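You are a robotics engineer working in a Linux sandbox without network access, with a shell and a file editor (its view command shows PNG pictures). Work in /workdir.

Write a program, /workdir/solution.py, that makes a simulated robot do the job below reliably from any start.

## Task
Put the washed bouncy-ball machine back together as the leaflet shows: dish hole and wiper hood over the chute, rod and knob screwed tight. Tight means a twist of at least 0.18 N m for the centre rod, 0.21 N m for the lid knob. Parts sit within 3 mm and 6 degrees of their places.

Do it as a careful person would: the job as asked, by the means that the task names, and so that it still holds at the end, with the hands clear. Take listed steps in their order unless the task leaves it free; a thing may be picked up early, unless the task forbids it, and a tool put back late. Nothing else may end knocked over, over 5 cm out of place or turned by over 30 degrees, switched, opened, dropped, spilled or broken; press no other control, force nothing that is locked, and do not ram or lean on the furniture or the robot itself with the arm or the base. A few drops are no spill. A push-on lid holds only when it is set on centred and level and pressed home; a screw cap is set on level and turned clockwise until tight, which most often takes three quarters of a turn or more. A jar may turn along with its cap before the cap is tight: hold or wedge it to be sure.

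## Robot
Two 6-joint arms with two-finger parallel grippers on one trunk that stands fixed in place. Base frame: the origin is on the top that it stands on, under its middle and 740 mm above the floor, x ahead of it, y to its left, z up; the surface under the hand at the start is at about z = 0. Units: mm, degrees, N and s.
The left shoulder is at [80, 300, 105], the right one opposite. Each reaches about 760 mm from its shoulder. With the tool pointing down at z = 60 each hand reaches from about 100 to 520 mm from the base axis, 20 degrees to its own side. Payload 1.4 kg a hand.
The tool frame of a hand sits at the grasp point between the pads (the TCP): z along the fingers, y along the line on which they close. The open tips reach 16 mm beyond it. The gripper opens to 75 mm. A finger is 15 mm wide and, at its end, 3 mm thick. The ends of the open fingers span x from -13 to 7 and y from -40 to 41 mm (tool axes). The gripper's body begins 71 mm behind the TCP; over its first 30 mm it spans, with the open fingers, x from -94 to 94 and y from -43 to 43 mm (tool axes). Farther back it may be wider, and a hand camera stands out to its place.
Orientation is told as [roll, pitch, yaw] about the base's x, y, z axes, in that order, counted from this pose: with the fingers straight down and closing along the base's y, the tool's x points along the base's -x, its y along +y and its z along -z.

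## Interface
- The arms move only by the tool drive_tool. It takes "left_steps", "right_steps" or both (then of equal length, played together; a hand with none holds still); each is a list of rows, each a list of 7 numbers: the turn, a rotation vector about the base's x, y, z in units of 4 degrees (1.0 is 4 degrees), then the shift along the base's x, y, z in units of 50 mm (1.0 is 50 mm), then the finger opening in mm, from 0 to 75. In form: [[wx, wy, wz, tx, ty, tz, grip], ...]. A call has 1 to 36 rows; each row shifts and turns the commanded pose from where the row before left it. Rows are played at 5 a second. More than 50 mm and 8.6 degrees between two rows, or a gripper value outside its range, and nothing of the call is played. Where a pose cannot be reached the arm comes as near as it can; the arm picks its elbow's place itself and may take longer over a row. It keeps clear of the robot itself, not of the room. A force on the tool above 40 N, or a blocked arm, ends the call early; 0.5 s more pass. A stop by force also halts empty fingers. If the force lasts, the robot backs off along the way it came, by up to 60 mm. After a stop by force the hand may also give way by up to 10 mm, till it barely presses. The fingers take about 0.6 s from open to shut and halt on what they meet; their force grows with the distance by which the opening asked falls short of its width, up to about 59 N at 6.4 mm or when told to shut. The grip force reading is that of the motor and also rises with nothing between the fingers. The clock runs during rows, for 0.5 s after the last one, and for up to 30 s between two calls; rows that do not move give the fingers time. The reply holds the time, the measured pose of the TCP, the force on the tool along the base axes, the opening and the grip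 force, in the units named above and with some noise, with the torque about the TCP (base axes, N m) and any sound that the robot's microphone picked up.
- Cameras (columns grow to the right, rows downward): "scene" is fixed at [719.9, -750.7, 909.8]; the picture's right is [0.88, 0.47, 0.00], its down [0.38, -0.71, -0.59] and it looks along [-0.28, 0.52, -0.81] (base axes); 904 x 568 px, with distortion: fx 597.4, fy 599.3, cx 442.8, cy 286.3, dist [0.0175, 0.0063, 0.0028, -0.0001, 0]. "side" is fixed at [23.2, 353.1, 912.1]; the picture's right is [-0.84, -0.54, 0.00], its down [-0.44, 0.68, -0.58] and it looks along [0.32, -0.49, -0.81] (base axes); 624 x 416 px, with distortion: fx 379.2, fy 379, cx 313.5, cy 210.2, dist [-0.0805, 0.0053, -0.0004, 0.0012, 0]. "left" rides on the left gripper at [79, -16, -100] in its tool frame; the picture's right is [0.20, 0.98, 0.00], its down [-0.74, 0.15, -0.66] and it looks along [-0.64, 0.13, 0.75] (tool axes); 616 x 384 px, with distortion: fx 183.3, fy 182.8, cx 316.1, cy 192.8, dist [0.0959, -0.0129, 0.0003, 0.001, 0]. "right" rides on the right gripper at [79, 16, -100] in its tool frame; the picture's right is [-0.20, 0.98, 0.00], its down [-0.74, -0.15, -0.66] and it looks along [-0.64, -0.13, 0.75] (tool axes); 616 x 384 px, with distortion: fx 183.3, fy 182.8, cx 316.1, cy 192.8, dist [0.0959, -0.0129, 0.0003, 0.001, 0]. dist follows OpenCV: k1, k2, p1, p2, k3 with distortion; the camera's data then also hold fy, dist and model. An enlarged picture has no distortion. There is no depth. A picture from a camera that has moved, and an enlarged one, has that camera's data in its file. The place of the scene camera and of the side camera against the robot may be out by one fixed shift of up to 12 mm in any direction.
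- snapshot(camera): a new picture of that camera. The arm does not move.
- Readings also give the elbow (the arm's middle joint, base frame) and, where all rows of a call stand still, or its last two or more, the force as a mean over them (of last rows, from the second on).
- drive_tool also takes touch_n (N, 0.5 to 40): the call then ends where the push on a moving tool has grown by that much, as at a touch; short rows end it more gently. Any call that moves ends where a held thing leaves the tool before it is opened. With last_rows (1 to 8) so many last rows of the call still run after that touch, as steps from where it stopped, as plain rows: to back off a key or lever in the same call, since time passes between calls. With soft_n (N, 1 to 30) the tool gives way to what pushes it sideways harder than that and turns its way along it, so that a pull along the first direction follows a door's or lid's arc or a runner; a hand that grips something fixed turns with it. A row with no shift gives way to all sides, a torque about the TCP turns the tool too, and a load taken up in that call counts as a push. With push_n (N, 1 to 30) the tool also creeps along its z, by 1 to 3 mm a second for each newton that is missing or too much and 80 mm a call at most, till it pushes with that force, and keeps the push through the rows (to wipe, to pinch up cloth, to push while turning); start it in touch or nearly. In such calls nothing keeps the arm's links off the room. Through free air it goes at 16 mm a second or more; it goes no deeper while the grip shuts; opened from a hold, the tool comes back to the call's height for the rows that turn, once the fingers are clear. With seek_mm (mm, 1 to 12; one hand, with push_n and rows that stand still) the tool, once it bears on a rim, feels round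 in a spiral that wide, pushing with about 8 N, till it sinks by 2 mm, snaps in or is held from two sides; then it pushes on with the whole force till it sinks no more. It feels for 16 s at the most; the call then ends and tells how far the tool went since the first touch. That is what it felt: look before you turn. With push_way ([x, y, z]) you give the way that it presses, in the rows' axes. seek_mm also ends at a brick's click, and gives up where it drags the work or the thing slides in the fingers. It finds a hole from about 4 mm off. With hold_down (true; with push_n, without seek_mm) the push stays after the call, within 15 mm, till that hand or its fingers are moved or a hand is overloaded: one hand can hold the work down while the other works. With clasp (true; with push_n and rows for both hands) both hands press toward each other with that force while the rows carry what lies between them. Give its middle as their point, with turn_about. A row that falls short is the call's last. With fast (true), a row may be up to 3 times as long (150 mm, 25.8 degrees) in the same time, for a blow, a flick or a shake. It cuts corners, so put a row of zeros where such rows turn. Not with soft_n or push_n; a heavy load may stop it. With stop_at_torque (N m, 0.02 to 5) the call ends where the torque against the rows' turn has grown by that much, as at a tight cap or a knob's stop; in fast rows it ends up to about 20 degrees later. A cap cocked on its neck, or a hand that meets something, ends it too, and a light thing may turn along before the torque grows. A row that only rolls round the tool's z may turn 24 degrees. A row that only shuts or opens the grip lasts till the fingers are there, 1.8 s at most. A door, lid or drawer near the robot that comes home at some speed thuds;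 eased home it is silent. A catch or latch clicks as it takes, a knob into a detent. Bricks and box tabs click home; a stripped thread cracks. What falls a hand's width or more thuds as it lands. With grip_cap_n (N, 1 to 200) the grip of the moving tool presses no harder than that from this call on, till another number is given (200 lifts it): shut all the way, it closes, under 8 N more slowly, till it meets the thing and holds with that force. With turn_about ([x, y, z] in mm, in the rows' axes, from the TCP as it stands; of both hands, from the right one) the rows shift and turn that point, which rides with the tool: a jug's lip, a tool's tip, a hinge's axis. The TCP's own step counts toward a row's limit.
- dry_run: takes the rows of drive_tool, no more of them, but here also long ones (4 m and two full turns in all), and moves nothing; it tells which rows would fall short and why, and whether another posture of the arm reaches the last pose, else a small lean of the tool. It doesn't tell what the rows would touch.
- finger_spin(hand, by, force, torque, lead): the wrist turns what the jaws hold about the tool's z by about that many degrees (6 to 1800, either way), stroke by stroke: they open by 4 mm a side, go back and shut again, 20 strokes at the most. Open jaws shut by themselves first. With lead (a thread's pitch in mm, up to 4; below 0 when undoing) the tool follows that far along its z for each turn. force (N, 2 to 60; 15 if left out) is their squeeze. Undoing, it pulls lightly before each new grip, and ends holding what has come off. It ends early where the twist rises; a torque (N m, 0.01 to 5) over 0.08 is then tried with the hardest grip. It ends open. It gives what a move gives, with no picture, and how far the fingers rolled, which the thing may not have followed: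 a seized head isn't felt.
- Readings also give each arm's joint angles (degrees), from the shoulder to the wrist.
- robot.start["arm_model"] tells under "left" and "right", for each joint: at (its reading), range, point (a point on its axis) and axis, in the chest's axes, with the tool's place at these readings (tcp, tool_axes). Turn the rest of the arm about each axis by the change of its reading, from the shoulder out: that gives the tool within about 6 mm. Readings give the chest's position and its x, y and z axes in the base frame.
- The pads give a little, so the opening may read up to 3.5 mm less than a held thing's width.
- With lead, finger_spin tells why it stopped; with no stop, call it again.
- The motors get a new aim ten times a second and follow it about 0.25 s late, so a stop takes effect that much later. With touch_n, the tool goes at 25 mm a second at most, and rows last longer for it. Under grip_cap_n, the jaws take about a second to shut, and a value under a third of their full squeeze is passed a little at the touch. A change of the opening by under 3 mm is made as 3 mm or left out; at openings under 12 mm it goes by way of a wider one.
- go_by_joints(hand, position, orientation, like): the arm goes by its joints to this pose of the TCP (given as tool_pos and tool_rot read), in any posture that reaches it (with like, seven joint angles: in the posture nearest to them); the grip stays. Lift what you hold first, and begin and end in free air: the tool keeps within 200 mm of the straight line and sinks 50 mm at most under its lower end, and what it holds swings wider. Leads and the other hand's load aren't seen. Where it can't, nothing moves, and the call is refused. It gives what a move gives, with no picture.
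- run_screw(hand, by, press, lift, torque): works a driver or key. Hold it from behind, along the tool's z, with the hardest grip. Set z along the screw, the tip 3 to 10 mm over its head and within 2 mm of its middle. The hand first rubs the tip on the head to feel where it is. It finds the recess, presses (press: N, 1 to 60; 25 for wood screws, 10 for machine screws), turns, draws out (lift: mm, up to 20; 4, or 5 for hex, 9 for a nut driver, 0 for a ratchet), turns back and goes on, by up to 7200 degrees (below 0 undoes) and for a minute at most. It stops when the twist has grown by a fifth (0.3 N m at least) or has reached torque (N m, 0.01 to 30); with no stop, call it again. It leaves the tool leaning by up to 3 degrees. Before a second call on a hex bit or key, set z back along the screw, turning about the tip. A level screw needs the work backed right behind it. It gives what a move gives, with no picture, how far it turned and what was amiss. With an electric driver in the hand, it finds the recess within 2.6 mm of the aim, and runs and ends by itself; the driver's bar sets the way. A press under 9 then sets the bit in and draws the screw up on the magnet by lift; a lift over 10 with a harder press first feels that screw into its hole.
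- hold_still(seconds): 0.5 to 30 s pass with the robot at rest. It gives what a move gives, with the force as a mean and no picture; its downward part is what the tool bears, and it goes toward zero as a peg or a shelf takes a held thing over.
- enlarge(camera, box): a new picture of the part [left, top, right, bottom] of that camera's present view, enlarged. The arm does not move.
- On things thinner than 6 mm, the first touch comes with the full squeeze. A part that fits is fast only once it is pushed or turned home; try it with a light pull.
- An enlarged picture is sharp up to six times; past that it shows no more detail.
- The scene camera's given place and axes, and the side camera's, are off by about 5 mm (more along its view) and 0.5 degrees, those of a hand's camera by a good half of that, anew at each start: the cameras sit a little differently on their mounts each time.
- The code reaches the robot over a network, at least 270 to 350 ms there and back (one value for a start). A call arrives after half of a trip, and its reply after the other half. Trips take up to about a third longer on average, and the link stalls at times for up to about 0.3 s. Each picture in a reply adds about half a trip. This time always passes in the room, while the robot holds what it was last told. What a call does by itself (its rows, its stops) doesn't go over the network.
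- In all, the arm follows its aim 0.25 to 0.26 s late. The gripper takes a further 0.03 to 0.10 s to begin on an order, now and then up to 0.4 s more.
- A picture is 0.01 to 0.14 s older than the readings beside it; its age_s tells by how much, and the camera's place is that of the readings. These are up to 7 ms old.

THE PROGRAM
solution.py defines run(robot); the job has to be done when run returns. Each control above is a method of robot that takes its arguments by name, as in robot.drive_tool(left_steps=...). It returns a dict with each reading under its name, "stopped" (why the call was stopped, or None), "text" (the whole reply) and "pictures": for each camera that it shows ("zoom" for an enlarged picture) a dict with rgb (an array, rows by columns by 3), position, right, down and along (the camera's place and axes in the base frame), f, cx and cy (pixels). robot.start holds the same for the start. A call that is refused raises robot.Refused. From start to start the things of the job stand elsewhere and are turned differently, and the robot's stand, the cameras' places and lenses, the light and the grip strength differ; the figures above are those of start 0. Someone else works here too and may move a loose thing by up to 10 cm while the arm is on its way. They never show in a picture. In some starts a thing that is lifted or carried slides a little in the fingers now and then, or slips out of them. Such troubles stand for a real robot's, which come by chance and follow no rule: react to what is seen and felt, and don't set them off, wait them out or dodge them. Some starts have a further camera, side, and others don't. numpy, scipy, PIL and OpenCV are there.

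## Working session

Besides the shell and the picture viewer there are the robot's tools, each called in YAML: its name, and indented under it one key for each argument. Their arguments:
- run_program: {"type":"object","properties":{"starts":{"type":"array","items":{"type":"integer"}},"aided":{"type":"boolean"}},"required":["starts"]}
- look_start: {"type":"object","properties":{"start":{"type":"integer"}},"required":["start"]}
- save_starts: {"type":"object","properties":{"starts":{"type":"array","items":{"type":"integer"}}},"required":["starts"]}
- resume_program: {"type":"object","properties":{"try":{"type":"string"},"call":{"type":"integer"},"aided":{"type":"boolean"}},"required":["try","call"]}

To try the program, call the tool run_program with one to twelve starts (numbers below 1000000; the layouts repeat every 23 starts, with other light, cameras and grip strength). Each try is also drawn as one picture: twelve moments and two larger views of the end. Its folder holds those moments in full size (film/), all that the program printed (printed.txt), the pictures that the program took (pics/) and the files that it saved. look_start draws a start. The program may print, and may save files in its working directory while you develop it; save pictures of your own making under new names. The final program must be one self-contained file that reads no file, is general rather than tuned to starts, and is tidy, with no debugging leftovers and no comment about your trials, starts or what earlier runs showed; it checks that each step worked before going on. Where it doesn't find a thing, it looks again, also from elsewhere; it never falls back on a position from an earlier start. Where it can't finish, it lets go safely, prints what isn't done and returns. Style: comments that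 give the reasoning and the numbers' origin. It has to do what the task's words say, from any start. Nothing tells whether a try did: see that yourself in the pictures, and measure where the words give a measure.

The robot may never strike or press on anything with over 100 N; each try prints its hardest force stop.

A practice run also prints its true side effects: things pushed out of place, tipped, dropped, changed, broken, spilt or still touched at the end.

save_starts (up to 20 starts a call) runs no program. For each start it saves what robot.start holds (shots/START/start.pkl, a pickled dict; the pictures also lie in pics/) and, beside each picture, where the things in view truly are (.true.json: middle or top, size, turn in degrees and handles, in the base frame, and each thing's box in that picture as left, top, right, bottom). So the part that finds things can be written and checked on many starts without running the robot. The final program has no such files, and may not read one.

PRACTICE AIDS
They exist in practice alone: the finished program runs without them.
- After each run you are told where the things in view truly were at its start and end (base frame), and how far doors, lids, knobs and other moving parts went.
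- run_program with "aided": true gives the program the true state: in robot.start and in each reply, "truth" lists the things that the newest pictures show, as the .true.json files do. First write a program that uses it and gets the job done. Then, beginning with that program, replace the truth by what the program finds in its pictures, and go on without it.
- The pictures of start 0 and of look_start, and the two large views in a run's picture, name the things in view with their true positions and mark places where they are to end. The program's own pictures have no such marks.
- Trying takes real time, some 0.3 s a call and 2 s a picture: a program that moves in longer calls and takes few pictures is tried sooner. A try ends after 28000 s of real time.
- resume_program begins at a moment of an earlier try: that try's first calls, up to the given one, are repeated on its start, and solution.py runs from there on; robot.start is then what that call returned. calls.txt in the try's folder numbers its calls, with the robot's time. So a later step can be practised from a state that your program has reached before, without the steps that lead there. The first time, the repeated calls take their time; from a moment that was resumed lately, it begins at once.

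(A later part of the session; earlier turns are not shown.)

```bash
cd /workdir; cat src/i_rig.py src/j_room.py
```

```text
# ---------------------------------------------------------------- the robot

class Trouble(Exception):
    """A step did not work out."""


class Moved(Trouble):
    """A thing was found in a new place, so the plan is out of date."""


def ease(count):
    return (1 - np.cos(np.pi * np.arange(1, count + 1) / count)) / 2


class Rig:
    """The arms and cameras. All poses that go in and out are true ones, not readings."""

    def __init__(self, robot):
        self.robot, self.belief, self.rng = robot, Belief(), np.random.default_rng(0)
        self.lenses, self.mounts = robot.start["pictures"], {}
        self.aim = {side: tool_of(side, robot.start) for side in SIDES}
        self.lag = {side: np.zeros(6) for side in SIDES}
        self.held = None  # the leg under way, while its part is in the hand
        self.grip = {side: float(np.clip(robot.start[side + "_width"], 0, 75)) for side in SIDES}
        self.take(robot.start)
        for camera, picture in self.lenses.items():
            told = View(camera, picture).told
            # The spreads are the mounting errors that the task names.
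            if camera in SIDES:
                self.mounts[camera] = inv(self.aim[camera]) @ told
                self.belief.add(camera + " eye", self.mounts[camera], spread(0.2, 0.2, 3.2, 3.2), camera)
            else:
                self.belief.add(camera + " eye", told, spread(0.5, 0.5, 8, 8))

    def take(self, reply):
        self.reply = reply
        for side in SIDES:
            self.belief.read(side, solve_joints(side, tool_of(side, reply))[0])
            self.belief.shapes[side] = make_fingers(round(self.width(side)))

    def width(self, side):
        return self.reply[side + "_width"]

    def wrench(self, side):
        return np.r_[self.reply[side + "_wrist_torque"], self.reply[side + "_force"]]

    def holds(self, side):
        return self.held is not None and self.held.side == side

    def frames(self, side):
        return self.belief.linkage(side).frames(self.belief.q[side])

    def joints(self, side, T):
        q, room = self.belief.linkage(side).joints(T)
        if np.min(room) < 0:
            raise Trouble("out of the %s arm's reach" % side)
        return q

    # Rows count from the commanded pose (the aim), which the robot doesn't tell, so it is tracked here.

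    def aim_for(self, side, q, press=0.0):
        """The aim under which the arm rests at q, its load borne, or pressed down by that many N."""
        if self.holds(side):
            centre = chain(side, q)[6][:3, :3] @ apply(self.belief.value[self.held.name], self.held.part.shape.middle)
            force = UP * (self.held.part.weight - press)
            q = q + give(side, q, np.r_[np.cross(centre, force) / 1000, force])
        return twisted(chain(side, q)[6], self.lag[side])

    def note_lag(self, side):
        """At rest in free air: friction leaves the arm a little off its goal, so aim off by as much."""
        miss = twist_to(self.aim_for(side, self.belief.q[side]), self.aim[side])
        self.lag[side] = self.lag[side] + miss * (0.9 if norm(miss[3:]) > 2.5 else 0.6)

    def play(self, side, aims, **options):
        """Sends the aim through these poses, one a row. Returns why it was stopped, or None."""
        way = [self.aim[side]]
        for T in aims:
            start, d = way[-1], twist_to(way[-1], T)
            count = int(max(norm(d[:3]) / 8, norm(d[3:]) / 45)) + 1  # within the limits of a row
            way += [twisted(start, d * (k + 1) / count) for k in range(count)]
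        rows = [[*map(float, twist_to(a, b) / [4, 4, 4, 50, 50, 50]), self.grip[side]] for a, b in zip(way, way[1:])]
        for first in range(0, len(rows), 36):
            self.take(self.robot.drive_tool(**{side + "_steps": rows[first:first + 36]}, **options))
            self.aim[side] = way[min(first + 36, len(rows))]
            stopped = self.reply["stopped"] or ("out of reach" if "out of reach" in self.reply["text"] else None)
            if stopped:
                # The aim is then left about where the tool got to.
                self.aim[side] = self.aim_for(side, self.belief.q[side])
                return stopped
        return None

    def move(self, side, stretches, free=True, press=0.0, **options):
        """Goes through lists of joint angles, halting after each so that the lagging arm cuts no corner."""
        off, aims = twist_to(self.aim_for(side, self.belief.q[side], press), self.aim[side]), []
        for qs in stretches:
            aims += [twisted(self.aim_for(side, q, press), off * (1 - t)) for q, t in zip(qs, ease(len(qs)))]
            aims, off = aims + aims[-1:], np.zeros(6)
        stopped = self.play(side, aims, **options)
        if free and not stopped:
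            self.note_lag(side)
        return stopped

    def glide(self, side, *goals, pace=8.0, **options):
        """Straight lines through these poses, at about pace mm a row, easing in and out."""
        stretches = []
        for start, T in zip((self.belief.pose(side), *goals), goals):
            d = twist_to(start, T)
            shares = ease(int(max(norm(d[3:]) / pace, norm(d[:3]) / 4)) + 3)
            stretches.append(self.joints(side, np.array([twisted(start, d * t) for t in shares])))
        stopped = self.move(side, stretches, **options)
        if stopped:
            raise Trouble("the %s hand was stopped: %s" % (side, stopped))

    def follow(self, side, corners):
        """Straight lines in joint angles; slower with a load."""
        stretches = []
        for a, b in zip(corners, corners[1:]):
            fine = chain(side, np.linspace(a, b, 20))[6]
            rates = np.array([twist_to(A, B) for A, B in zip(fine, fine[1:])]) * 19
            rows = max(np.linalg.norm(rates[:, 3:], axis=1).max() / 28, np.linalg.norm(rates[:, :3], axis=1).max() / 4.8)
            stretches.append(a + np.outer(ease(int(rows * (1.4 if self.holds(side) else 1)) + 3), b - a))
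        return self.move(side, stretches)

    def set_grip(self, side, opening, **options):
        self.grip[side] = float(opening)
        self.play(side, [self.aim[side]] * 3, **options)

    def photo(self, camera, X=None):
        """An enlarged picture that holds the points X, or the whole view."""
        lens, belief = self.lenses[camera], self.belief
        size = np.array(lens["rgb"].shape[1::-1], float)
        low, high = np.zeros(2), size
        if X is not None:
            x = apply(inv(belief.pose(camera + " eye")), X)
            x = np.clip(x[:, :2] / np.maximum(x[:, 2:], 10), -1.5, 1.5)
            k1, k2 = lens.get("dist", (0, 0))[:2]
            r2 = (x * x).sum(1, keepdims=True)
            uv = np.clip(x * (1 + k1 * r2 + k2 * r2 ** 2) * lens["f"] + [lens["cx"], lens["cy"]], 0, size)
            half = np.clip(((uv.max(0) - uv.min(0) + 8) / size).max(), 1 / 6, 1) * size / 2
            middle = np.clip((uv.max(0) + uv.min(0)) / 2, half, size - half)
            low, high = middle - half, middle + half
        reply = self.robot.enlarge(camera=camera, box=[int(round(v)) for v in (*low, *high)])
        view = View(camera + " eye", reply["pictures"]["zoom"])
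        if camera in SIDES:
            belief.read(camera, solve_joints(camera, view.told @ inv(self.mounts[camera]))[0])
        return self.masked(view)

    def masked(self, view):
        """Tells a view where it was taken from and what the arms hide in it."""
        view.T = self.belief.pose(view.camera)
        for side in SIDES:
            if side + " eye" != view.camera:
                frames = self.frames(side)
                view.arms = np.vstack([view.arms, carried(frames[6], hand_balls(side, 75)[2 * len(FINGER):]),
                                       *(carried(frames[k], balls) for k, balls in LINK_BALLS.items())])
        return view


# ---------------------------------------------------------------- looking and moving about

SEEN, SURE = 0.43, 0.75  # share of edges found: chance gives up to about 0.4, a true fit 0.5 to 0.95
SHIFT = 100  # mm by which someone may move a thing


PARKED, PEERING = (-45, 85, 80), (-15, 82, 84)  # shoulder, elbow and wrist: out of the way, and looking at the table


def folded(side, outward=45, bends=PARKED):
    """An arm folded up high over its base, turned that far toward its own side."""
    return np.array([outward if side == "left" else -outward, *bends, 0.0, 0.0])


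class Scout(Rig):
    def __init__(self, robot):
        super().__init__(robot)
        self.machine = ["foot"]

    def group(self, name):
        """The things that move with this one."""
        return list(self.machine) if name in self.machine else [name]

    def loose(self):
        """What stands on the table; the foot stands for all that is on it."""
        return [n for n in self.belief.shapes if self.belief.parent[n] is None]

    def note_table(self):
        """Whatever lies between the things and the robot's bases is surely table."""
        X = np.vstack([apply(self.belief.pose(n), SHAPES[n].corners) for n in self.loose()] + list(BASE.values()))
        self.table = Hull([(x, y, z) for x, y, _ in X for z in (-100, 100)])

    def around(self, names, camera):
        """Points round these things, as far out as they may be off."""
        belief = self.belief
        doubt = max(np.sqrt(np.trace(belief.cov(n, camera + " eye")[3:, 3:])) for n in names)
        X = np.vstack([apply(belief.pose(n), belief.shapes[n].corners) for n in names])
        return np.vstack([X + d for d in np.vstack([np.eye(3), -np.eye(3)]) * (3 + 2 * doubt)])

    def judge(self, belief, view, names):
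        """The belief fitted to a picture, and the share of each thing's edges that the picture bears out."""
        trial, sights = belief.fitted([view], names)
        scores = {}
        for name in names:
            # The machine is judged as a whole, since most of its parts show little.
            mine = [s for s in sights if s.thing in (self.group(name) if name == "foot" else [name])]
            count = sum(len(s.pts) for s in mine)
            if count > 25:
                # Glass shows only some of its edges, by chance as well as in a true fit.
                scores[name] = sum(len(s.pts) * s.match for s in mine) / count * (1.4 if belief.shapes[name].clear else 1)
        return trial, scores

    def jolt(self, belief, name, size=1):
        """Allows for a slide between the pads, or for a nudge on the table."""
        side = belief.parent[name]
        R = axes_of(belief.pose(side))
        belief.blur(name, size ** 2 * (R @ np.diag(np.square([1, 5, 2, 7, 0.3, 7])) @ R.T if side else spread(0.03, 4, 4, 0.1)))

    def forget(self, name):
        self.belief.attach(name, None)
        self.belief.shapes.pop(name, None)

    def see(self, view, names, keep=True):
        """Fits things to a picture. Those that it doesn't bear out are left as they were.

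        Tells for each whether it is there, or None where too little of it is in sight.
        """
        for name in set(names) - set(SIDES):
            self.belief.blur(name, spread(0.03, 0.08, 0.08, 0.03))
        trial, scores = self.judge(self.belief, view, names)
        weak = [n for n in scores if scores[n] < SURE and n in PARTS and self.belief.parent[n] != "foot"]
        if weak and keep:
            shaken = self.belief.copy()
            for name in weak:
                self.jolt(shaken, name)
            second = self.judge(shaken, view, names)[1]
            weak = [n for n in weak if second.get(n, 0) > max(SEEN, scores[n] + 0.06)]
            for name in weak:
                self.jolt(self.belief, name)
            if weak:
                trial, scores = self.judge(self.belief, view, names)
        there = {n: bool(scores[n] > SEEN) if n in scores else None for n in names}
        if keep:
            right = [n for n in names if there[n] and not (n in self.machine and there.get("foot") is False)]
            if right:
                self.belief = trial if False not in there.values() else self.belief.fitted([view], right)[0]
        return there

    def look(self, camera, names, X=None):
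        return self.see(self.photo(camera, self.around(names, camera) if X is None else X), names)

    def cameras(self, side):
        return sorted(self.lenses, key=lambda camera: (camera != side, camera in SIDES))

    def in_sight(self, camera, names):
        """How many edge samples of these things a camera could see now."""
        view = self.masked(View(camera + " eye", self.lenses[camera]))
        return sum(len(self.belief.outline(view, name, 200)[0]) for name in names)

    def confirm(self, side, name):
        """Is the thing where it is thought to be? Asks one camera after the other."""
        group = self.group(name)
        for camera in self.cameras(side):
            if self.in_sight(camera, group) > 30:
                there = self.look(camera, group)[group[0]]
                if there is not None:
                    return there
        return None

    def look_round(self, side):
        """Checks all that this hand's camera sees, and finds again what has moved."""
        names = [n for name in self.loose() for n in self.group(name)]
        there = self.see(self.photo(side), names, keep=False)
        moved = [n for n in self.loose() if n in PARTS and there[n] is False and not self.confirm(side, n)]
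        for name in moved:
            self.find(name)
        return moved

    def space(self, side, opening, things=None):
        """The room for an arm and its load; with things given, for a bare arm among those alone."""
        belief, mate = self.belief, SIDES[side == "left"]
        if things is not None:
            return Space(belief.linkage(side), things, opening)
        load = (self.held.part.shape, belief.value[self.held.name]) if self.holds(side) else None
        return Space(belief.linkage(side), self.things(), opening, arm_balls(mate, self.frames(mate)), load)

    def things(self, without=()):
        belief = self.belief
        things = {n: (shape, belief.pose(n), 0 if n in self.machine else 4 if n in PARTS else 8)
                  for n, shape in belief.shapes.items() if n not in (*SIDES, *without) and belief.parent[n] not in SIDES}
        if "leaflet" in things:
            things["wall"] = (WALL, belief.pose("leaflet"), 0)
        return things

    def wary_space(self, side):
        """The room that is left wherever a part may have been moved to meanwhile."""
        space = self.space(side, self.grip[side] or self.width(side))
        for name in set(self.loose()) & set(PARTS):
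            X = np.vstack([apply(self.belief.pose(n, name), SHAPES[n].corners) for n in self.group(name)])
            zone = pillar(round(np.hypot(*X[:, :2].T).max() + SHIFT, -1), round(X[:, 2].max(), -1))
            space.things[name + " zone"] = (zone, flat(*self.belief.pose(name)[:2, 3]), -10)
        return space

    def travel(self, side, q, wary=False):
        if np.abs(q - self.belief.q[side]).max() < 1:
            return
        near = self.space(side, self.grip[side] or self.width(side))
        for space, keep in [(self.wary_space(side), 20)] * wary + [(near, 25), (near, 10)]:
            corners = space.route(self.belief.q[side], q, self.rng, keep)
            if corners is not None:
                stopped = self.follow(side, corners)
                if stopped:
                    raise Trouble("the %s arm was stopped on its way: %s" % (side, stopped))
                return
        raise Trouble("no free way for the %s arm" % side)

    def above(self, side, T, target=None):
        """Joint angles of a safe pose over T, if possible with the target well inside the hand's picture."""
        out = unit((T[:3, 3] - BASE[side]) * [1, 1, 0])
        # High up, the arm can only point outward.
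        moves = np.array([(up, lean, back) for up in range(0, 320, 20) for lean in range(-40, 61, 10)
                          for back in range(-80, 241, 40)], float)
        poses = np.array([twisted(T, np.r_[np.cross(out, UP) * lean, UP * up - out * back]) for up, lean, back in moves])
        cost = np.abs(moves) @ [1, 2, 1.2]
        if target is not None:
            eyes = poses @ self.mounts[side]
            x = np.einsum("nij,ni->nj", eyes[:, :3, :3], target - eyes[:, :3, 3])
            cost += 15 * np.maximum(0, np.degrees(np.arctan2(np.abs(x[:, :2]), x[:, 2:])) - [45, 32]).sum(1)
        q, room = self.belief.linkage(side).joints(poses[np.argsort(cost)])
        space, q = self.wary_space(side), q[room > 6]
        for first in range(0, len(q), 30):
            free = np.flatnonzero(space.gap(q[first:first + 30]) > 22)
            if len(free):
                return q[first + free[0]]
        return None

    def rise(self, side, name=None):
        q = self.above(side, self.belief.pose(side), name and self.belief.pose(name)[:3, 3])
        if q is not None:
            self.travel(side, q)

    def wake(self):
        """Nothing is known of the table yet, so the hands first go straight up, above all but the leaflet."""
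        for side in SIDES:
            T = self.belief.pose(side)
            out = unit((T[:3, 3] - BASE[side]) * [1, 1, 0])
            self.glide(side, twisted(T, np.r_[np.cross(out, UP) * 35, UP * (250 - T[2, 3])]), pace=15)
            self.follow(side, [self.belief.q[side], folded(side)])

    def park(self, side):
        q = folded(side)
        if np.abs(self.belief.q[side] - q).max() > 5:
            self.rise(side)
            self.travel(side, q, wary=True)

    def approach(self, side, goal, name):
        """Crosses high over the table, makes sure that nothing has moved, and only then goes down."""
        lookout = self.above(side, goal(), self.belief.pose(name)[:3, 3] if name else goal()[:3, 3] * [1, 1, 0])
        self.rise(side)
        if lookout is not None:
            self.travel(side, lookout, wary=True)
        if name is not None and self.confirm(side, name) is False:
            self.find(name)
            raise Moved(name)
        if self.look_round(side):
            raise Moved("a part")
        self.travel(side, self.joints(side, goal()))
```

```bash
cd /workdir; cat src/k_job.py
```

```text
# ---------------------------------------------------------------- the job

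class Job(Scout):
    def __init__(self, robot):
        super().__init__(robot)
        self.shunned = {}  # extra cost of grasps that have failed

    # ---- planning

    def stand(self, part, T, things, **way):
        space = functools.lru_cache(None)(lambda side, opening: self.space(side, opening, things))
        return Stand(part, T, {side: self.belief.linkage(side) for side in SIDES}, space, **way)

    def seat_stand(self, part, foot, things):
        return self.stand(part, foot @ part.seat, things, lift=part.over, sweep=FIRST_TURN if part.tight else 0, opening="loose")

    def lift_for(self, part):
        """How far a part has to go straight up from where it is to come free."""
        at = self.belief.pose(part.name, "foot")[:3, 3] - part.seat[:3, 3]
        top = part.over - at[2] if norm(at[:2]) < 40 else LIFT - self.belief.pose(part.name)[2, 3]
        return max(top, 5.0)

    def plan(self, part):
        """The next carry: to the seat, or first to a spot on the table from where that is easier."""
        things = self.things([part.name])
        own = {side: np.array([g.cost + self.shunned.get((part.name, side, i), 0) for i, g in enumerate(part.grasps)])
               for side in SIDES}
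        if self.held:
            first = {side: np.where((np.arange(len(own[side])) == self.held.g) & self.holds(side), own[side], np.inf)
                     for side in SIDES}
        else:
            here = self.stand(part, self.belief.pose(part.name), things, lift=self.lift_for(part))
            first = {side: own[side] + cost for side, cost in here.costs().items()}
        seat = self.seat_stand(part, self.belief.pose("foot"), things)
        best, end = seat.choose(first), seat
        # Setting the part down on the way counts as much as a few awkward grasps.
        limit = best[0] - 4 if best else np.inf
        if limit > 0:
            last, ways = {side: own[side] + cost for side, cost in seat.costs().items()}, []
            for x, y, cost in self.free_spots(part, things):
                for yaw in range(0, 360 // part.fold, 30):
                    spot = self.stand(part, flat(x, y, 0, yaw), things)
                    ways.append((cost + sum(min((c[side] + spot.least(side)).min() for side in SIDES) for c in (first, last)),
                                 cost, spot))
            for bound, cost, spot in sorted(ways, key=lambda way: way[0])[:80]:
                if bound >= limit - 0.3:
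                    break
                there = spot.choose(first, limit - cost)
                onward = there and spot.choose(last, limit - cost - there[0])
                if onward:
                    best, end, limit = there, spot, cost + there[0] + onward[0]
        if best is None:
            raise Trouble("no grasp reaches both the %s and its seat" % part.name)
        _, side, g = best
        return Leg(part, side, g, None if self.held else here.place(side, g), end.place(side, g), None if end is seat else end.T)

    def plan_screw(self, part):
        """The grip for turning a screw, and the longest stroke that it allows. On a thin shaft the pads would slip."""
        own = {side: np.array([g.cost + self.shunned.get((part.name, side, i), 0) if g.width > 20 else np.inf
                               for i, g in enumerate(part.grasps)]) for side in SIDES}
        T, ways = raised(self.belief.pose("foot") @ part.seat, -part.thread), []
        for sweep in (120, 90, 65, 45, 30):
            stand = self.stand(part, T, self.things([part.name]), lift=part.thread, sweep=sweep)
            best = stand.choose(own)
            if best:
                ways.append((best[0] + 200 / sweep, sweep, Leg(part, *best[1:], stand.place(*best[1:]), None, None)))
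        if not ways:
            raise Trouble("no grip can turn the " + part.name)
        return min(ways, key=lambda way: way[:2])[1:]

    def free_spots(self, part, things):
        """(x, y, cost) of places to set a part down: between where things stood, so surely on the table."""
        X = np.stack(np.meshgrid(np.arange(120, 560, 15), np.arange(-450, 451, 15), [10.0]), -1).reshape(-1, 3)
        X = X[self.table.distance(X) < 0]
        room = np.full(len(X), 150.0)
        for shape, T, pad in {**FIXTURES, **things}.values():
            room = np.minimum(room, Hull(apply(T, shape.corners) * [1, 1, 100] - 100 * UP).distance(X) - pad)
        room -= np.linalg.norm(part.shape.corners[:, :2], axis=1).max()
        spots = []
        for i in np.argsort(-room):
            if room[i] > 8 and all(norm(X[i, :2] - spot[:2]) > 55 for spot in spots):
                spots.append((*X[i, :2], max(0, 30 - room[i]) / 15))
        return spots

    # ---- picking up and setting down

    def line_up(self, side, goal, look, within):
        """Looks and corrects till the tool is at goal(), within that many mm and degrees."""
        for attempt in range(6):
            look()
            miss = twist_to(self.belief.pose(side), goal())
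            if max(norm(miss[:3]), norm(miss[3:5]), abs(miss[5]) - 2) < within * (1 + attempt / 4):
                return
            # A short step sticks in the joints' friction; a hop and a slow descent don't.
            self.glide(side, raised(goal(), 7), goal(), pace=4)
        raise Trouble("the %s hand can't be lined up" % side)

    def pick(self, leg):
        part, name, side, grasp = leg.part, leg.name, leg.side, leg.grasp
        tool = lambda share: self.belief.pose(name) @ leg.take @ grasp.off(share)

        def look():
            if self.look(side, [name])[name] is False:
                raise Trouble("lost sight of the " + name)

        self.grip[side] = grasp.wide
        self.approach(side, lambda: tool(1), name)
        self.line_up(side, lambda: tool(1), look, 2.0)
        self.glide(side, tool(0), pace=5)
        self.line_up(side, lambda: tool(0), look, 1.6)
        self.set_grip(side, 0)
        if not grasp.width - 4.5 < self.width(side) < grasp.width + 2.5:
            self.set_grip(side, grasp.wide)
            raise Trouble("missed the " + name)
        self.held, start, lift = leg, self.belief.pose(side), self.lift_for(part)
        self.belief.add(name, inv(grasp.T), np.diag(np.square([1.5, 2.5, 2.5, 1.5, 0.6, 1.5])), side)
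        self.glide(side, start, raised(start, lift))
        self.look(side, [name])

    def let_go(self, opening):
        """Hands the part's weight over to what it stands on, so that the hand doesn't spring up, and opens."""
        side, self.held = self.held.side, None
        self.glide(side, self.belief.pose(side), free=False)
        self.set_grip(side, opening)

    def withdraw(self, leg):
        self.glide(leg.side, self.belief.pose(leg.side) @ inv(leg.grasp.T) @ leg.grasp.off(1), pace=6)

    def put_down(self, leg):
        name, side = leg.name, leg.side
        tool = lambda h: raised(leg.spot, h) @ leg.put @ inv(self.belief.value[name])
        self.approach(side, lambda: tool(LIFT), None)
        self.look(side, [name])
        self.glide(side, tool(LIFT), tool(14))
        self.lower(leg, tool, 14, -12)
        T = self.belief.pose(name)
        self.let_go(leg.grasp.wide)
        self.belief.add(name, flat(*T[:2, 3], 0, yaw_of(T)), spread(0.03, 3, 5, 0.1))
        self.withdraw(leg)
        self.look(side, [name])

    # ---- putting in

    def height(self, leg, tool):
        """How far the held part is above where tool(0) would put it."""
        part = self.belief.value[leg.name]
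        return ((self.belief.pose(leg.side) - tool(0)) @ part)[2, 3]

    def lower(self, leg, tool, start, end):
        """Goes down in short steps, since a soft wrist slides off what it is pressed on. Tells if it got there."""
        for h in np.linspace(start, end, int(np.ceil((start - end) / 4.5)) + 1)[1:]:
            self.move(leg.side, [self.joints(leg.side, np.array([tool(h + 2), tool(h)]))], free=False)
            if self.height(leg, tool) > h + 5:
                return False
        return True

    def sway(self, leg, T, radius, sink):
        """Circles round the tool pose T, pressing straight down just so hard that a free part would sink that far."""
        side, part = leg.side, self.belief.value[leg.name]
        q = self.joints(side, T)
        soft = ((self.aim_for(side, q) - self.aim_for(side, q, 1.0)) @ part)[2, 3]
        t = np.arange(1, 25) / 24
        size, a = np.sin(np.pi * t), 6 * np.pi * t
        way = [twisted(T, s * np.array([0, 0, 1.5 * np.sin(0.6 * b), radius * np.cos(b), radius * np.sin(b), 0]), (T @ part)[:3, 3])
               for s, b in zip(size, a)]
        self.move(side, [[q, q], self.joints(side, np.array(way))], free=False, press=min(sink / soft, leg.part.weight + 4))

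    def watch(self, leg, h, slip):
        """A look at the held part and the machine, either of which may have slipped by about that much."""
        belief, name = self.belief, leg.name
        belief.blur(name, spread(slip, slip, 0.7 * slip, 0.7 * slip))
        belief.blur("foot", spread(0.05, slip, slip, 0.05))
        seat = belief.pose("foot") @ leg.part.seat
        X = np.vstack([self.around([name], leg.side), apply(seat, leg.part.shape.corners),
                       *(seat[:3, 3] + d for d in np.vstack([np.eye(3), -np.eye(3)]) * 45)])
        there = self.look(leg.side, [name] + self.machine, X)
        if there["foot"] is False or there[name] is False:
            raise Trouble("lost sight of the " + (name if there["foot"] else "machine"))

    def insert(self, leg):
        part, name, side = leg.part, leg.name, leg.side
        seat = lambda h: self.belief.pose("foot") @ raised(part.seat, h) @ leg.put
        tool = lambda h: seat(h) @ inv(self.belief.value[name])
        self.approach(side, lambda: tool(part.over), "foot")
        self.watch(leg, part.over, 1.0)
        self.glide(side, tool(part.over))
        for attempt in range(4):
            h = part.gates[0] + 5
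            self.glide(side, tool(h + 7), tool(h), pace=6)
            self.line_up(side, lambda: tool(h), lambda: self.watch(leg, h, 0.3), 0.7)
            for goal in [gate + 5 for gate in part.gates[1:]] + [-3]:
                while not self.lower(leg, tool, h, goal) and self.height(leg, tool) > 2:
                    h = self.height(leg, tool)
                    self.sway(leg, tool(h), 3.5, 8)
                    if self.height(leg, tool) > h - 2:
                        break
                    h = self.height(leg, tool)
                h = self.height(leg, tool)
                if h > goal + 6:
                    break
                if goal < 0:
                    self.sway(leg, tool(max(h, 0)), 1.5, 14)
                self.watch(leg, h, 0.6)
            miss = twist_to(seat(0), self.belief.pose(name))
            if norm(miss[3:5]) < 2.5 and abs(miss[5]) < 2 and norm(miss[:3]) < 3.5:
                return miss
            self.glide(side, raised(self.belief.pose(side), 6), tool(part.gates[0] + 14), pace=5, free=False)
            self.watch(leg, h, 1.5)
        raise Trouble("the %s doesn't go in" % name)

    def swing(self, side, T, axis, start, end, **options):
        """Turns the tool pose T clockwise about an upright axis, from one angle to the other."""
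        angles = start + (end - start) * ease(int(abs(end - start) / 4) + 3)
        return self.move(side, [self.joints(side, np.array([twisted(T, np.r_[-a * UP, 0, 0, 0], axis) for a in angles]))],
                         free=False, **options)

    def release(self, leg):
        part, name, side = leg.part, leg.name, leg.side
        if part.tight:
            self.swing(side, self.belief.pose(side), self.belief.pose(name)[:3, 3], 0, FIRST_TURN, press=part.weight + 1)
        self.belief.attach(name, "foot")
        self.let_go(leg.grasp.loose)
        self.belief.blur(name, spread(1.2, 1.5, 0.8, 1))
        self.machine.append(name)
        self.withdraw(leg)
        self.rise(side, name)
        for camera in self.cameras(side):
            if self.in_sight(camera, [name]) > 30 and self.look(camera, self.machine)[name] and self.seated(part):
                return
        self.machine.remove(name)
        self.belief.attach(name, None)
        raise Trouble("the %s didn't stay in its place" % name)

    def seated(self, part):
        """Is it within the task's 3 mm and 6 degrees, with something to spare for the error of looking?"""
        miss = twist_to(part.seat, self.belief.pose(part.name, "foot"))
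        return (norm(miss[3:5]) < 2.5 and abs(miss[5]) < 2.2 and norm(miss[:2]) < 3.5
                and (part.fold == ROUND or abs(wrap(yaw_of(self.belief.pose(part.name, "foot")), 360 / part.fold)) < 5))

    # ---- screwing

    def tighten(self, leg, sweep):
        part, name, side, grasp = leg.part, leg.name, leg.side, leg.grasp
        axis = lambda: self.belief.pose(name)[:3, 3]
        tool = lambda share=0: pose(self.belief.pose("foot")[:3, :3], axis()) @ leg.take @ grasp.off(share)

        def look():
            self.belief.blur(name, spread(0.05, 0, 0.05, 0.4))
            self.belief.blur("foot", spread(0.02, 0.5, 0.3, 0.02))
            if self.look(side, self.machine, axis() + 70 * np.vstack([np.eye(3), -np.eye(3)]))["foot"] is False:
                raise Trouble("lost sight of the machine")

        self.grip[side] = grasp.wide
        self.approach(side, lambda: tool(1), "foot")
        self.line_up(side, lambda: tool(1), look, 2.0)
        self.glide(side, tool(), pace=5)
        self.line_up(side, tool, look, 1.5)
        firm = 0
        for turned in range(0, int(360 * (part.thread + 2) / PITCH), sweep):
            self.set_grip(side, 0)
            if abs(self.width(side) - grasp.width) > 4:
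                raise Trouble("missed the " + name)
            # Near the thread's end the twist is read every few degrees. It reads up to 0.13 N m of mere friction.
            left = min(self.belief.value[name][2, 3] - part.seat[2, 3], -PITCH * turned / 360) + part.thread
            marks = np.linspace(0, sweep, 2 if left > 1.5 else sweep // 15 + 1)
            for start, end in zip(marks, marks[1:]):
                stopped = self.swing(side, tool(), axis(), start, end, stop_at_torque=0.6)
                firm += self.wrench(side)[2] > part.tight + 0.13 or (left < 1.5 and "torque" in str(stopped))
                if stopped or firm == 3:
                    break
            self.set_grip(side, grasp.wide)
            self.swing(side, tool(), axis(), yaw_of(tool() @ inv(self.belief.pose(side))), 0)
            look()
            if firm == 3:
                self.withdraw(leg)
                return
        raise Trouble("the %s doesn't get tight" % name)

    # ---- the steps, and what to do after a mishap

    def back_out(self, leg):
        """Takes the hand, with its load if it still has one, away from what it was working on."""
        name, side = leg.name, leg.side
        if self.held and self.width(side) < max(0.7, leg.grasp.width - 5):
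            self.held = None
            self.forget(name)
        if self.held:
            self.glide(side, raised(self.belief.pose(side), self.lift_for(leg.part)), pace=5, free=False)
        else:
            if self.grip[side] == 0:
                self.set_grip(side, leg.grasp.loose)
            if self.space(side, self.grip[side]).gap(self.belief.q[side]) < 15:
                self.withdraw(leg)

    def recover(self, leg):
        name, side = leg.name, leg.side
        self.shunned[name, side, leg.g] = self.shunned.get((name, side, leg.g), 0) + 2
        for step in (lambda: self.back_out(leg), lambda: self.rise(side)):
            with contextlib.suppress(Trouble):
                step()
        if self.held:
            self.jolt(self.belief, name, 2)
            self.look(side, [name])
        elif name not in self.machine and not (name in self.belief.shapes and self.confirm(side, name)):
            self.find(name)
        if self.confirm(side, "foot") is False:
            self.find("foot")

    def install(self, part):
        """Carries a part to its seat and, if it is a screw, tightens it."""
        mishaps = 0
        for _ in range(30):
            sweep, leg = self.plan_screw(part) if part.name in self.machine else (0, self.plan(part))
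            try:
                self.park(SIDES[leg.side == "left"])
                if sweep:
                    return self.tighten(leg, sweep)
                if not self.held:
                    self.pick(leg)
                self.held = leg
                if leg.spot is not None:
                    self.put_down(leg)
                    continue
                self.insert(leg)
                self.release(leg)
                if not part.tight:
                    return
            except Moved:
                pass
            except Trouble:
                mishaps += 1
                if mishaps > 8:
                    raise
                self.recover(leg)
        raise Trouble("the %s never gets to its place" % part.name)
```

```bash
cd /workdir; cat prog_aided.py dbg.py truthinit.py mk.py
```

```text
START = int(os.getcwd().split('start')[-1]) if 'start' in os.getcwd() else -1
def truth_find(self, name):
    log('>> FIND(truth)', name)
    for cam in self.lenses: self.photo(cam)
    t = self.robot.truth[name]; T = truth_pose(t); log('   moved by', (T - self.belief.pose(name))[:3, 3], t)
    if t['tilt'] > 3 or t['foot_top_z'][0] > 3: raise RuntimeError('tumbled ' + name)
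    self.belief.add(name, T, spread(.03, 2, 2, .1)); self.belief.shapes[name] = SHAPES[name]

Scout.find = truth_find
def collect(job):
    data = []
    def shoot(cam, boxes):
        h, w = job.lenses[cam]['rgb'].shape[:2]
        for b in boxes:
            box = [int(round(v)) for v in np.array(b) * [w, h, w, h]]
            p = dict(job.robot.enlarge(camera=cam, box=box)['pictures']['zoom']); p['rgb'] = cv2.imencode('.png', p['rgb'])[1]
            data.append((cam, box, p, {k: v for k, v in job.reply.items() if k not in ('pictures', 'truth')}))
    tiles = lambda rows: [(0, 0, 1, 1)] + [(i / 3, j / 3, (i + 1) / 3, (j + 1) / 3) for j in range(rows) for i in range(3)]
    for cam in job.lenses:
        if cam not in SIDES: shoot(cam, tiles(3))
    for side in SIDES:
        for out in (45, 0, -50):
            job.follow(side, [job.belief.q[side], folded(side, out, PEERING)])
            shoot(side, tiles(2))
        job.follow(side, [job.belief.q[side], folded(side)])
    pickle.dump((data, job.robot.truth), open('survey.pkl', 'wb'))

def calibrate(job):
    for cam in job.lenses:
        if cam not in SIDES: job.see(job.photo(cam), sorted(job.loose(), key=lambda n: -job.in_sight(cam, [n])))
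    for side in SIDES:
        job.look(side, [side])
        for out in (20, -35):
            job.travel(side, folded(side, out, PEERING))
            job.see(job.photo(side), sorted(job.loose(), key=lambda n: -job.in_sight(side, [n])))
        job.travel(side, folded(side))


def run(robot):
    spy = Spy(robot)
    SAVE['views'] = True
    job = Job(spy)
    try:
        job.wake()
        if 35 <= START <= 45: collect(job)
        else:
            for cam in job.lenses: job.photo(cam)
        init_truth(job, spy.truth.values())
        calibrate(job)
        save_state(job, 'start')
        for name, part in list(PARTS.items())[1:]:
            job.install(part)
            save_state(job, name)
        for side in SIDES: job.park(side)
    except Exception:
        log(traceback.format_exc()); print('ERR', traceback.format_exc().split('\n')[-2][-100:])
# ---- debugging wrapper (never part of the final program)
import pickle, time, traceback, os
np.set_printoptions(precision=2, suppress=True, linewidth=200)
LOG = open('log.txt', 'w')
def log(*a):
    print(*a, file=LOG, flush=True)
class Spy:
    def __init__(self, robot, n=0):
        self._r, self.n, self.truth, self.start, self.t = robot, n, {}, robot.start, 0
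        self.Refused = robot.Refused
        self._note(robot.start)
    def _note(self, r):
        for t in r.get('truth', []): self.truth[NAMES.get(t['name'], t['name'])] = dict(t, n=self.n)
        self.t = r.get('t', self.t)
    def __getattr__(self, k):
        f = getattr(self._r, k)
        def g(**kw):
            r = f(**kw); self.n += 1; self._note(r)
            if k != 'enlarge':
                s = 'left' if 'left_steps' in kw or kw.get('hand') == 'left' else 'right'
                log('  #%d t%.0f %s %s n%d %s' % (self.n, self.t, k[:4], s[0], len(kw.get(s + '_steps', ())), {a: b for a, b in kw.items() if 'steps' not in a} or ''),
                    r.get(s + '_tool_pos'), 'F', r.get(s + '_force'), 'M', r.get(s + '_wrist_torque'), 'w', r.get(s + '_width'), r.get('stopped') or '', r.get('sound') or '')
                extra = [l for l in r['text'].split('\n') if l.strip() and not l.startswith(('left_', 'right_', 'chest', 't:', 'truth')) and 'joints allow' not in l and 'every row is in' not in l]
                if extra: log('     TEXT', ' | '.join(extra)[:400])
            return r
        return g
def true_err(job, n):
    t = job.robot.truth.get(n)
    if t is None or t['n'] != job.robot.n or n not in SHAPES: return ''
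    T = job.belief.pose(n); c = apply(T, SHAPES[n].middle)
    return 'err%s yaw%.1f tilt%.1f/%.1f' % (np.round(c - t['centre'], 1), wrap(yaw_of(T) - t['yaw'], 360 / PARTS[n].fold if n in PARTS else 360), tilt_of(T), t.get('tilt', 0))
def true_seat(job, n):
    t, f = job.robot.truth.get(n), job.robot.truth.get('foot')
    if t is None or f is None: return ''
    F = truth_pose(f); S = F @ raised(PARTS[n].seat, -PARTS[n].thread * (n in job.machine))
    d = F[:3, :3].T @ (np.array(t['centre']) - apply(S, SHAPES[n].middle))
    return 'TRUE %s yaw %.0f tilt %.0f (#%d)' % (np.round(d, 1), wrap(t['yaw'] - f['yaw'], 360 / PARTS[n].fold), t.get('tilt', 0), t['n'])
SAVE = dict(pics=True, views=False)
_see = Scout.see
_fitted = Belief.fitted
LAST = {}
def fitted(self, views, names):
    trial, sights = _fitted(self, views, names)
    LAST.update({s.thing: (s.match, len(s.pts)) for s in sights}); return trial, sights
Belief.fitted = fitted
def see(self, v, names, *a, **k):
    before = self.belief.copy(); t0 = time.process_time(); LAST.clear()
    if SAVE['views']:
        os.makedirs('v', exist_ok=True)
        b = before.copy(); b.shapes = {n: (None if n in SHAPES else s) for n, s in b.shapes.items()}
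        open('v/%04d.pkl' % self.robot.n, 'wb').write(dumb((b, [dict(vars(v), smooth=None, fields={})], names, self.robot.truth)))
    out = _see(self, v, names, *a, **k)
    wide = k.get('keep') is False
    rel = true_seat(self, self.held.name) if self.held and 'foot' in names and not wide else ''
    if rel:
        d = twist_to(self.held.part.seat @ self.held.put, self.belief.pose(self.held.name, 'foot')); rel += ' BELIEF %s' % np.round(d[[3, 4, 5, 2, 0, 1]], 1)
    log(' see #%d %s %.1fs' % (self.robot.n, v.camera[:-4], time.process_time() - t0),
        '; '.join('%s%s %.2f/%d%s' % (n[:4], {True: '', False: '!!', None: '?'}[s], *LAST.get(n, (0, 0)), ' ' + true_err(self, n) if i < 1 and not rel and not wide else '') for i, (n, s) in enumerate(out.items()) if (not wide and (i == 0 or s is not None)) or s is False or (s and LAST[n][0] < .5)), rel)
    if SAVE['pics']:
        os.makedirs('o', exist_ok=True)
        im = np.clip(v.rgb[..., ::-1] * 1.0, 0, 255).astype(np.uint8)
        for b, col in ((before, (0, 0, 255)), (self.belief, (0, 255, 255))):
            for n in names:
                pts, _ = b.outline(v, n, 200)
                for u in v.project(apply(b.pose(n), pts))[0]:
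                    cv2.circle(im, (int(u[0] * 16), int(u[1] * 16)), 9, col, -1, cv2.LINE_AA, 4)
        cv2.imwrite('o/%04d.jpg' % self.robot.n, im, [1, 85])
    return out
Scout.see = see
def traced(name):
    f = getattr(Job, name)
    def g(self, *a, **k):
        log('>> %s #%d' % (name, self.robot.n), *[getattr(x, 'name', None) or (x if isinstance(x, str) else '') for x in a])
        try: r = f(self, *a, **k)
        except Trouble as e:
            if not getattr(e, 'told', 0): log('!! TROUBLE in %s: %r' % (name, e)); e.told = 1
            raise
        if isinstance(r, Leg): log('   leg', r.side, 'lean', r.grasp.lean, 'low', r.grasp.low, 'w', r.grasp.width, 'to', 'seat' if r.spot is None else r.spot[:2, 3])
        elif name == 'plan_screw': log('   sweep', r[0], r[1].side, 'lean', r[1].grasp.lean)
        elif r is not None and name != 'plan': log('<< %s' % name, r)
        if name in ('insert', 'release', 'tighten'): log('  ', a[0].name, true_seat(self, a[0].name))
        return r
    setattr(Job, name, g)
for _n in ('plan', 'pick', 'insert', 'release', 'put_down', 'tighten', 'plan_screw', 'survey', 'find', 'check', 'sway', 'approach', 'recover'):
    if hasattr(Job, _n): traced(_n)
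def report(job, name):
    job.photo('scene' if name not in job.robot.truth else [s for s in SIDES if np.abs(job.belief.q[s] - folded(s)).max() > 6][0]); t, f = job.robot.truth[name], job.robot.truth['foot']
    log('   TRUTH', t['centre'], t['yaw'], t['tilt'], t['foot_top_z'], f['centre'], f['yaw'], 'wiper', job.robot.truth['wiper']['yaw'], 'belief z %.1f' % job.belief.value[name][2, 3])
Job.report = report
_play = Rig.play
def play(self, side, aims, **k):
    r = _play(self, side, aims, **k)
    if not r and SAVE.get('lag'): log('       lag', np.round(twist_to(self.aim[side], tool_of(side, self.reply)), 1))
    return r
Rig.play = play
def save_state(job, tag):
    keep = {k: v for k, v in vars(job).items() if k != 'robot'}
    if job.held: keep['held'] = copy.copy(job.held); keep['held'].part = None
    b = keep['belief'] = job.belief.copy()
    b.shapes = {n: (None if n in SHAPES else s) for n, s in b.shapes.items()}
    pickle.dump((job.robot.n, job.robot.truth, dumb(keep)), open('state_%s.pkl' % tag, 'wb'))
    log('== state %s at call %d' % (tag, job.robot.n))
class _P(pickle.Pickler):
    def reducer_override(self, o):
        if type(o).__name__ in ('Belief', 'Shape', 'Hull', 'Lathe', 'Leg', 'Grasp', 'View'): return (dict, ({'__cls': type(o).__name__, **vars(o)},))
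        return NotImplemented
def dumb(o):
    import io
    f = io.BytesIO(); _P(f).dump(o); return f.getvalue()
def undumb(o):
    if isinstance(o, dict):
        d = {k: undumb(v) for k, v in o.items()}
        if '__cls' in d:
            x = object.__new__(globals()[d.pop('__cls')]); x.__dict__.update(d); return x
        return d
    if isinstance(o, list): return [undumb(v) for v in o]
    if isinstance(o, tuple): return tuple(undumb(v) for v in o)
    return o
def load_state(robot, path):
    n, truth, keep = pickle.load(open(path, 'rb'))
    job = object.__new__(Job); job.__dict__.update(undumb(pickle.loads(keep)))
    job.belief.shapes = {n: SHAPES.get(n, s) for n, s in job.belief.shapes.items()}
    if job.held: job.held.part = PARTS[job.held.name]
    if robot is not None:
        job.robot = Spy(robot, n); job.robot.truth = {**truth, **job.robot.truth}
    return job

LAGS = []
_note_lag = Rig.note_lag
def note_lag(self, side):
    held = self.held.name if self.holds(side) else None
    LAGS.append((self.robot.n, side, self.aim[side], self.belief.q[side], held, held and self.belief.value[held], self.wrench(side), self.lag[side]))
    pickle.dump(LAGS, open('lags.pkl', 'wb'))
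    return _note_lag(self, side)
Rig.note_lag = note_lag
START = int(os.getcwd().split('start')[-1]) if 'start' in os.getcwd() else -1
def truth_find(self, name):
    log('>> FIND(truth)', name)
    for cam in self.lenses: self.photo(cam)
    T = truth_pose(self.robot.truth[name]); log('   moved by', (T - self.belief.pose(name))[:2, 3])
    self.belief.add(name, T, spread(.03, 2, 2, .1))
NAMES={'machine foot':'foot','coin cup':'cup','ball chute':'chute','machine body':'body','coin mechanism':'mechanism','hopper dish':'dish','pocket wheel':'wheel','wiper plate':'wiper','clear globe':'globe','machine lid':'lid','centre rod':'rod','lid knob':'knob','ball machine leaflet':'leaflet','sealed jar of bouncy balls':'jar'}
def truth_pose(t):
    n=NAMES.get(t['name']); return flat(*t['centre'][:2],0,t['yaw'])@flat(0,{'foot':8,'wiper':4.6}.get(n,0))
def init_truth(job,truth):
    b=job.belief
    for t in truth:
        n=NAMES.get(t['name']); T=truth_pose(t)
        if n not in SHAPES: continue
        b.add(n,T,spread(.03,1.5 if n not in('rod','globe','lid','knob','jar') else .01,1.5,.1)); b.shapes[n]=SHAPES[n]
    job.note_table()
import sys,dev
src=dev.load(*'abcdefghijklmnop')
if len(sys.argv)>1: src+=open('/workdir/truthinit.py').read()+open('/workdir/dbg.py').read()+open(sys.argv[1]).read()
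compile(src,'solution.py','exec')
open('/workdir/solution.py','w').write(src)
print(len(src.split('\n')),'lines')
```

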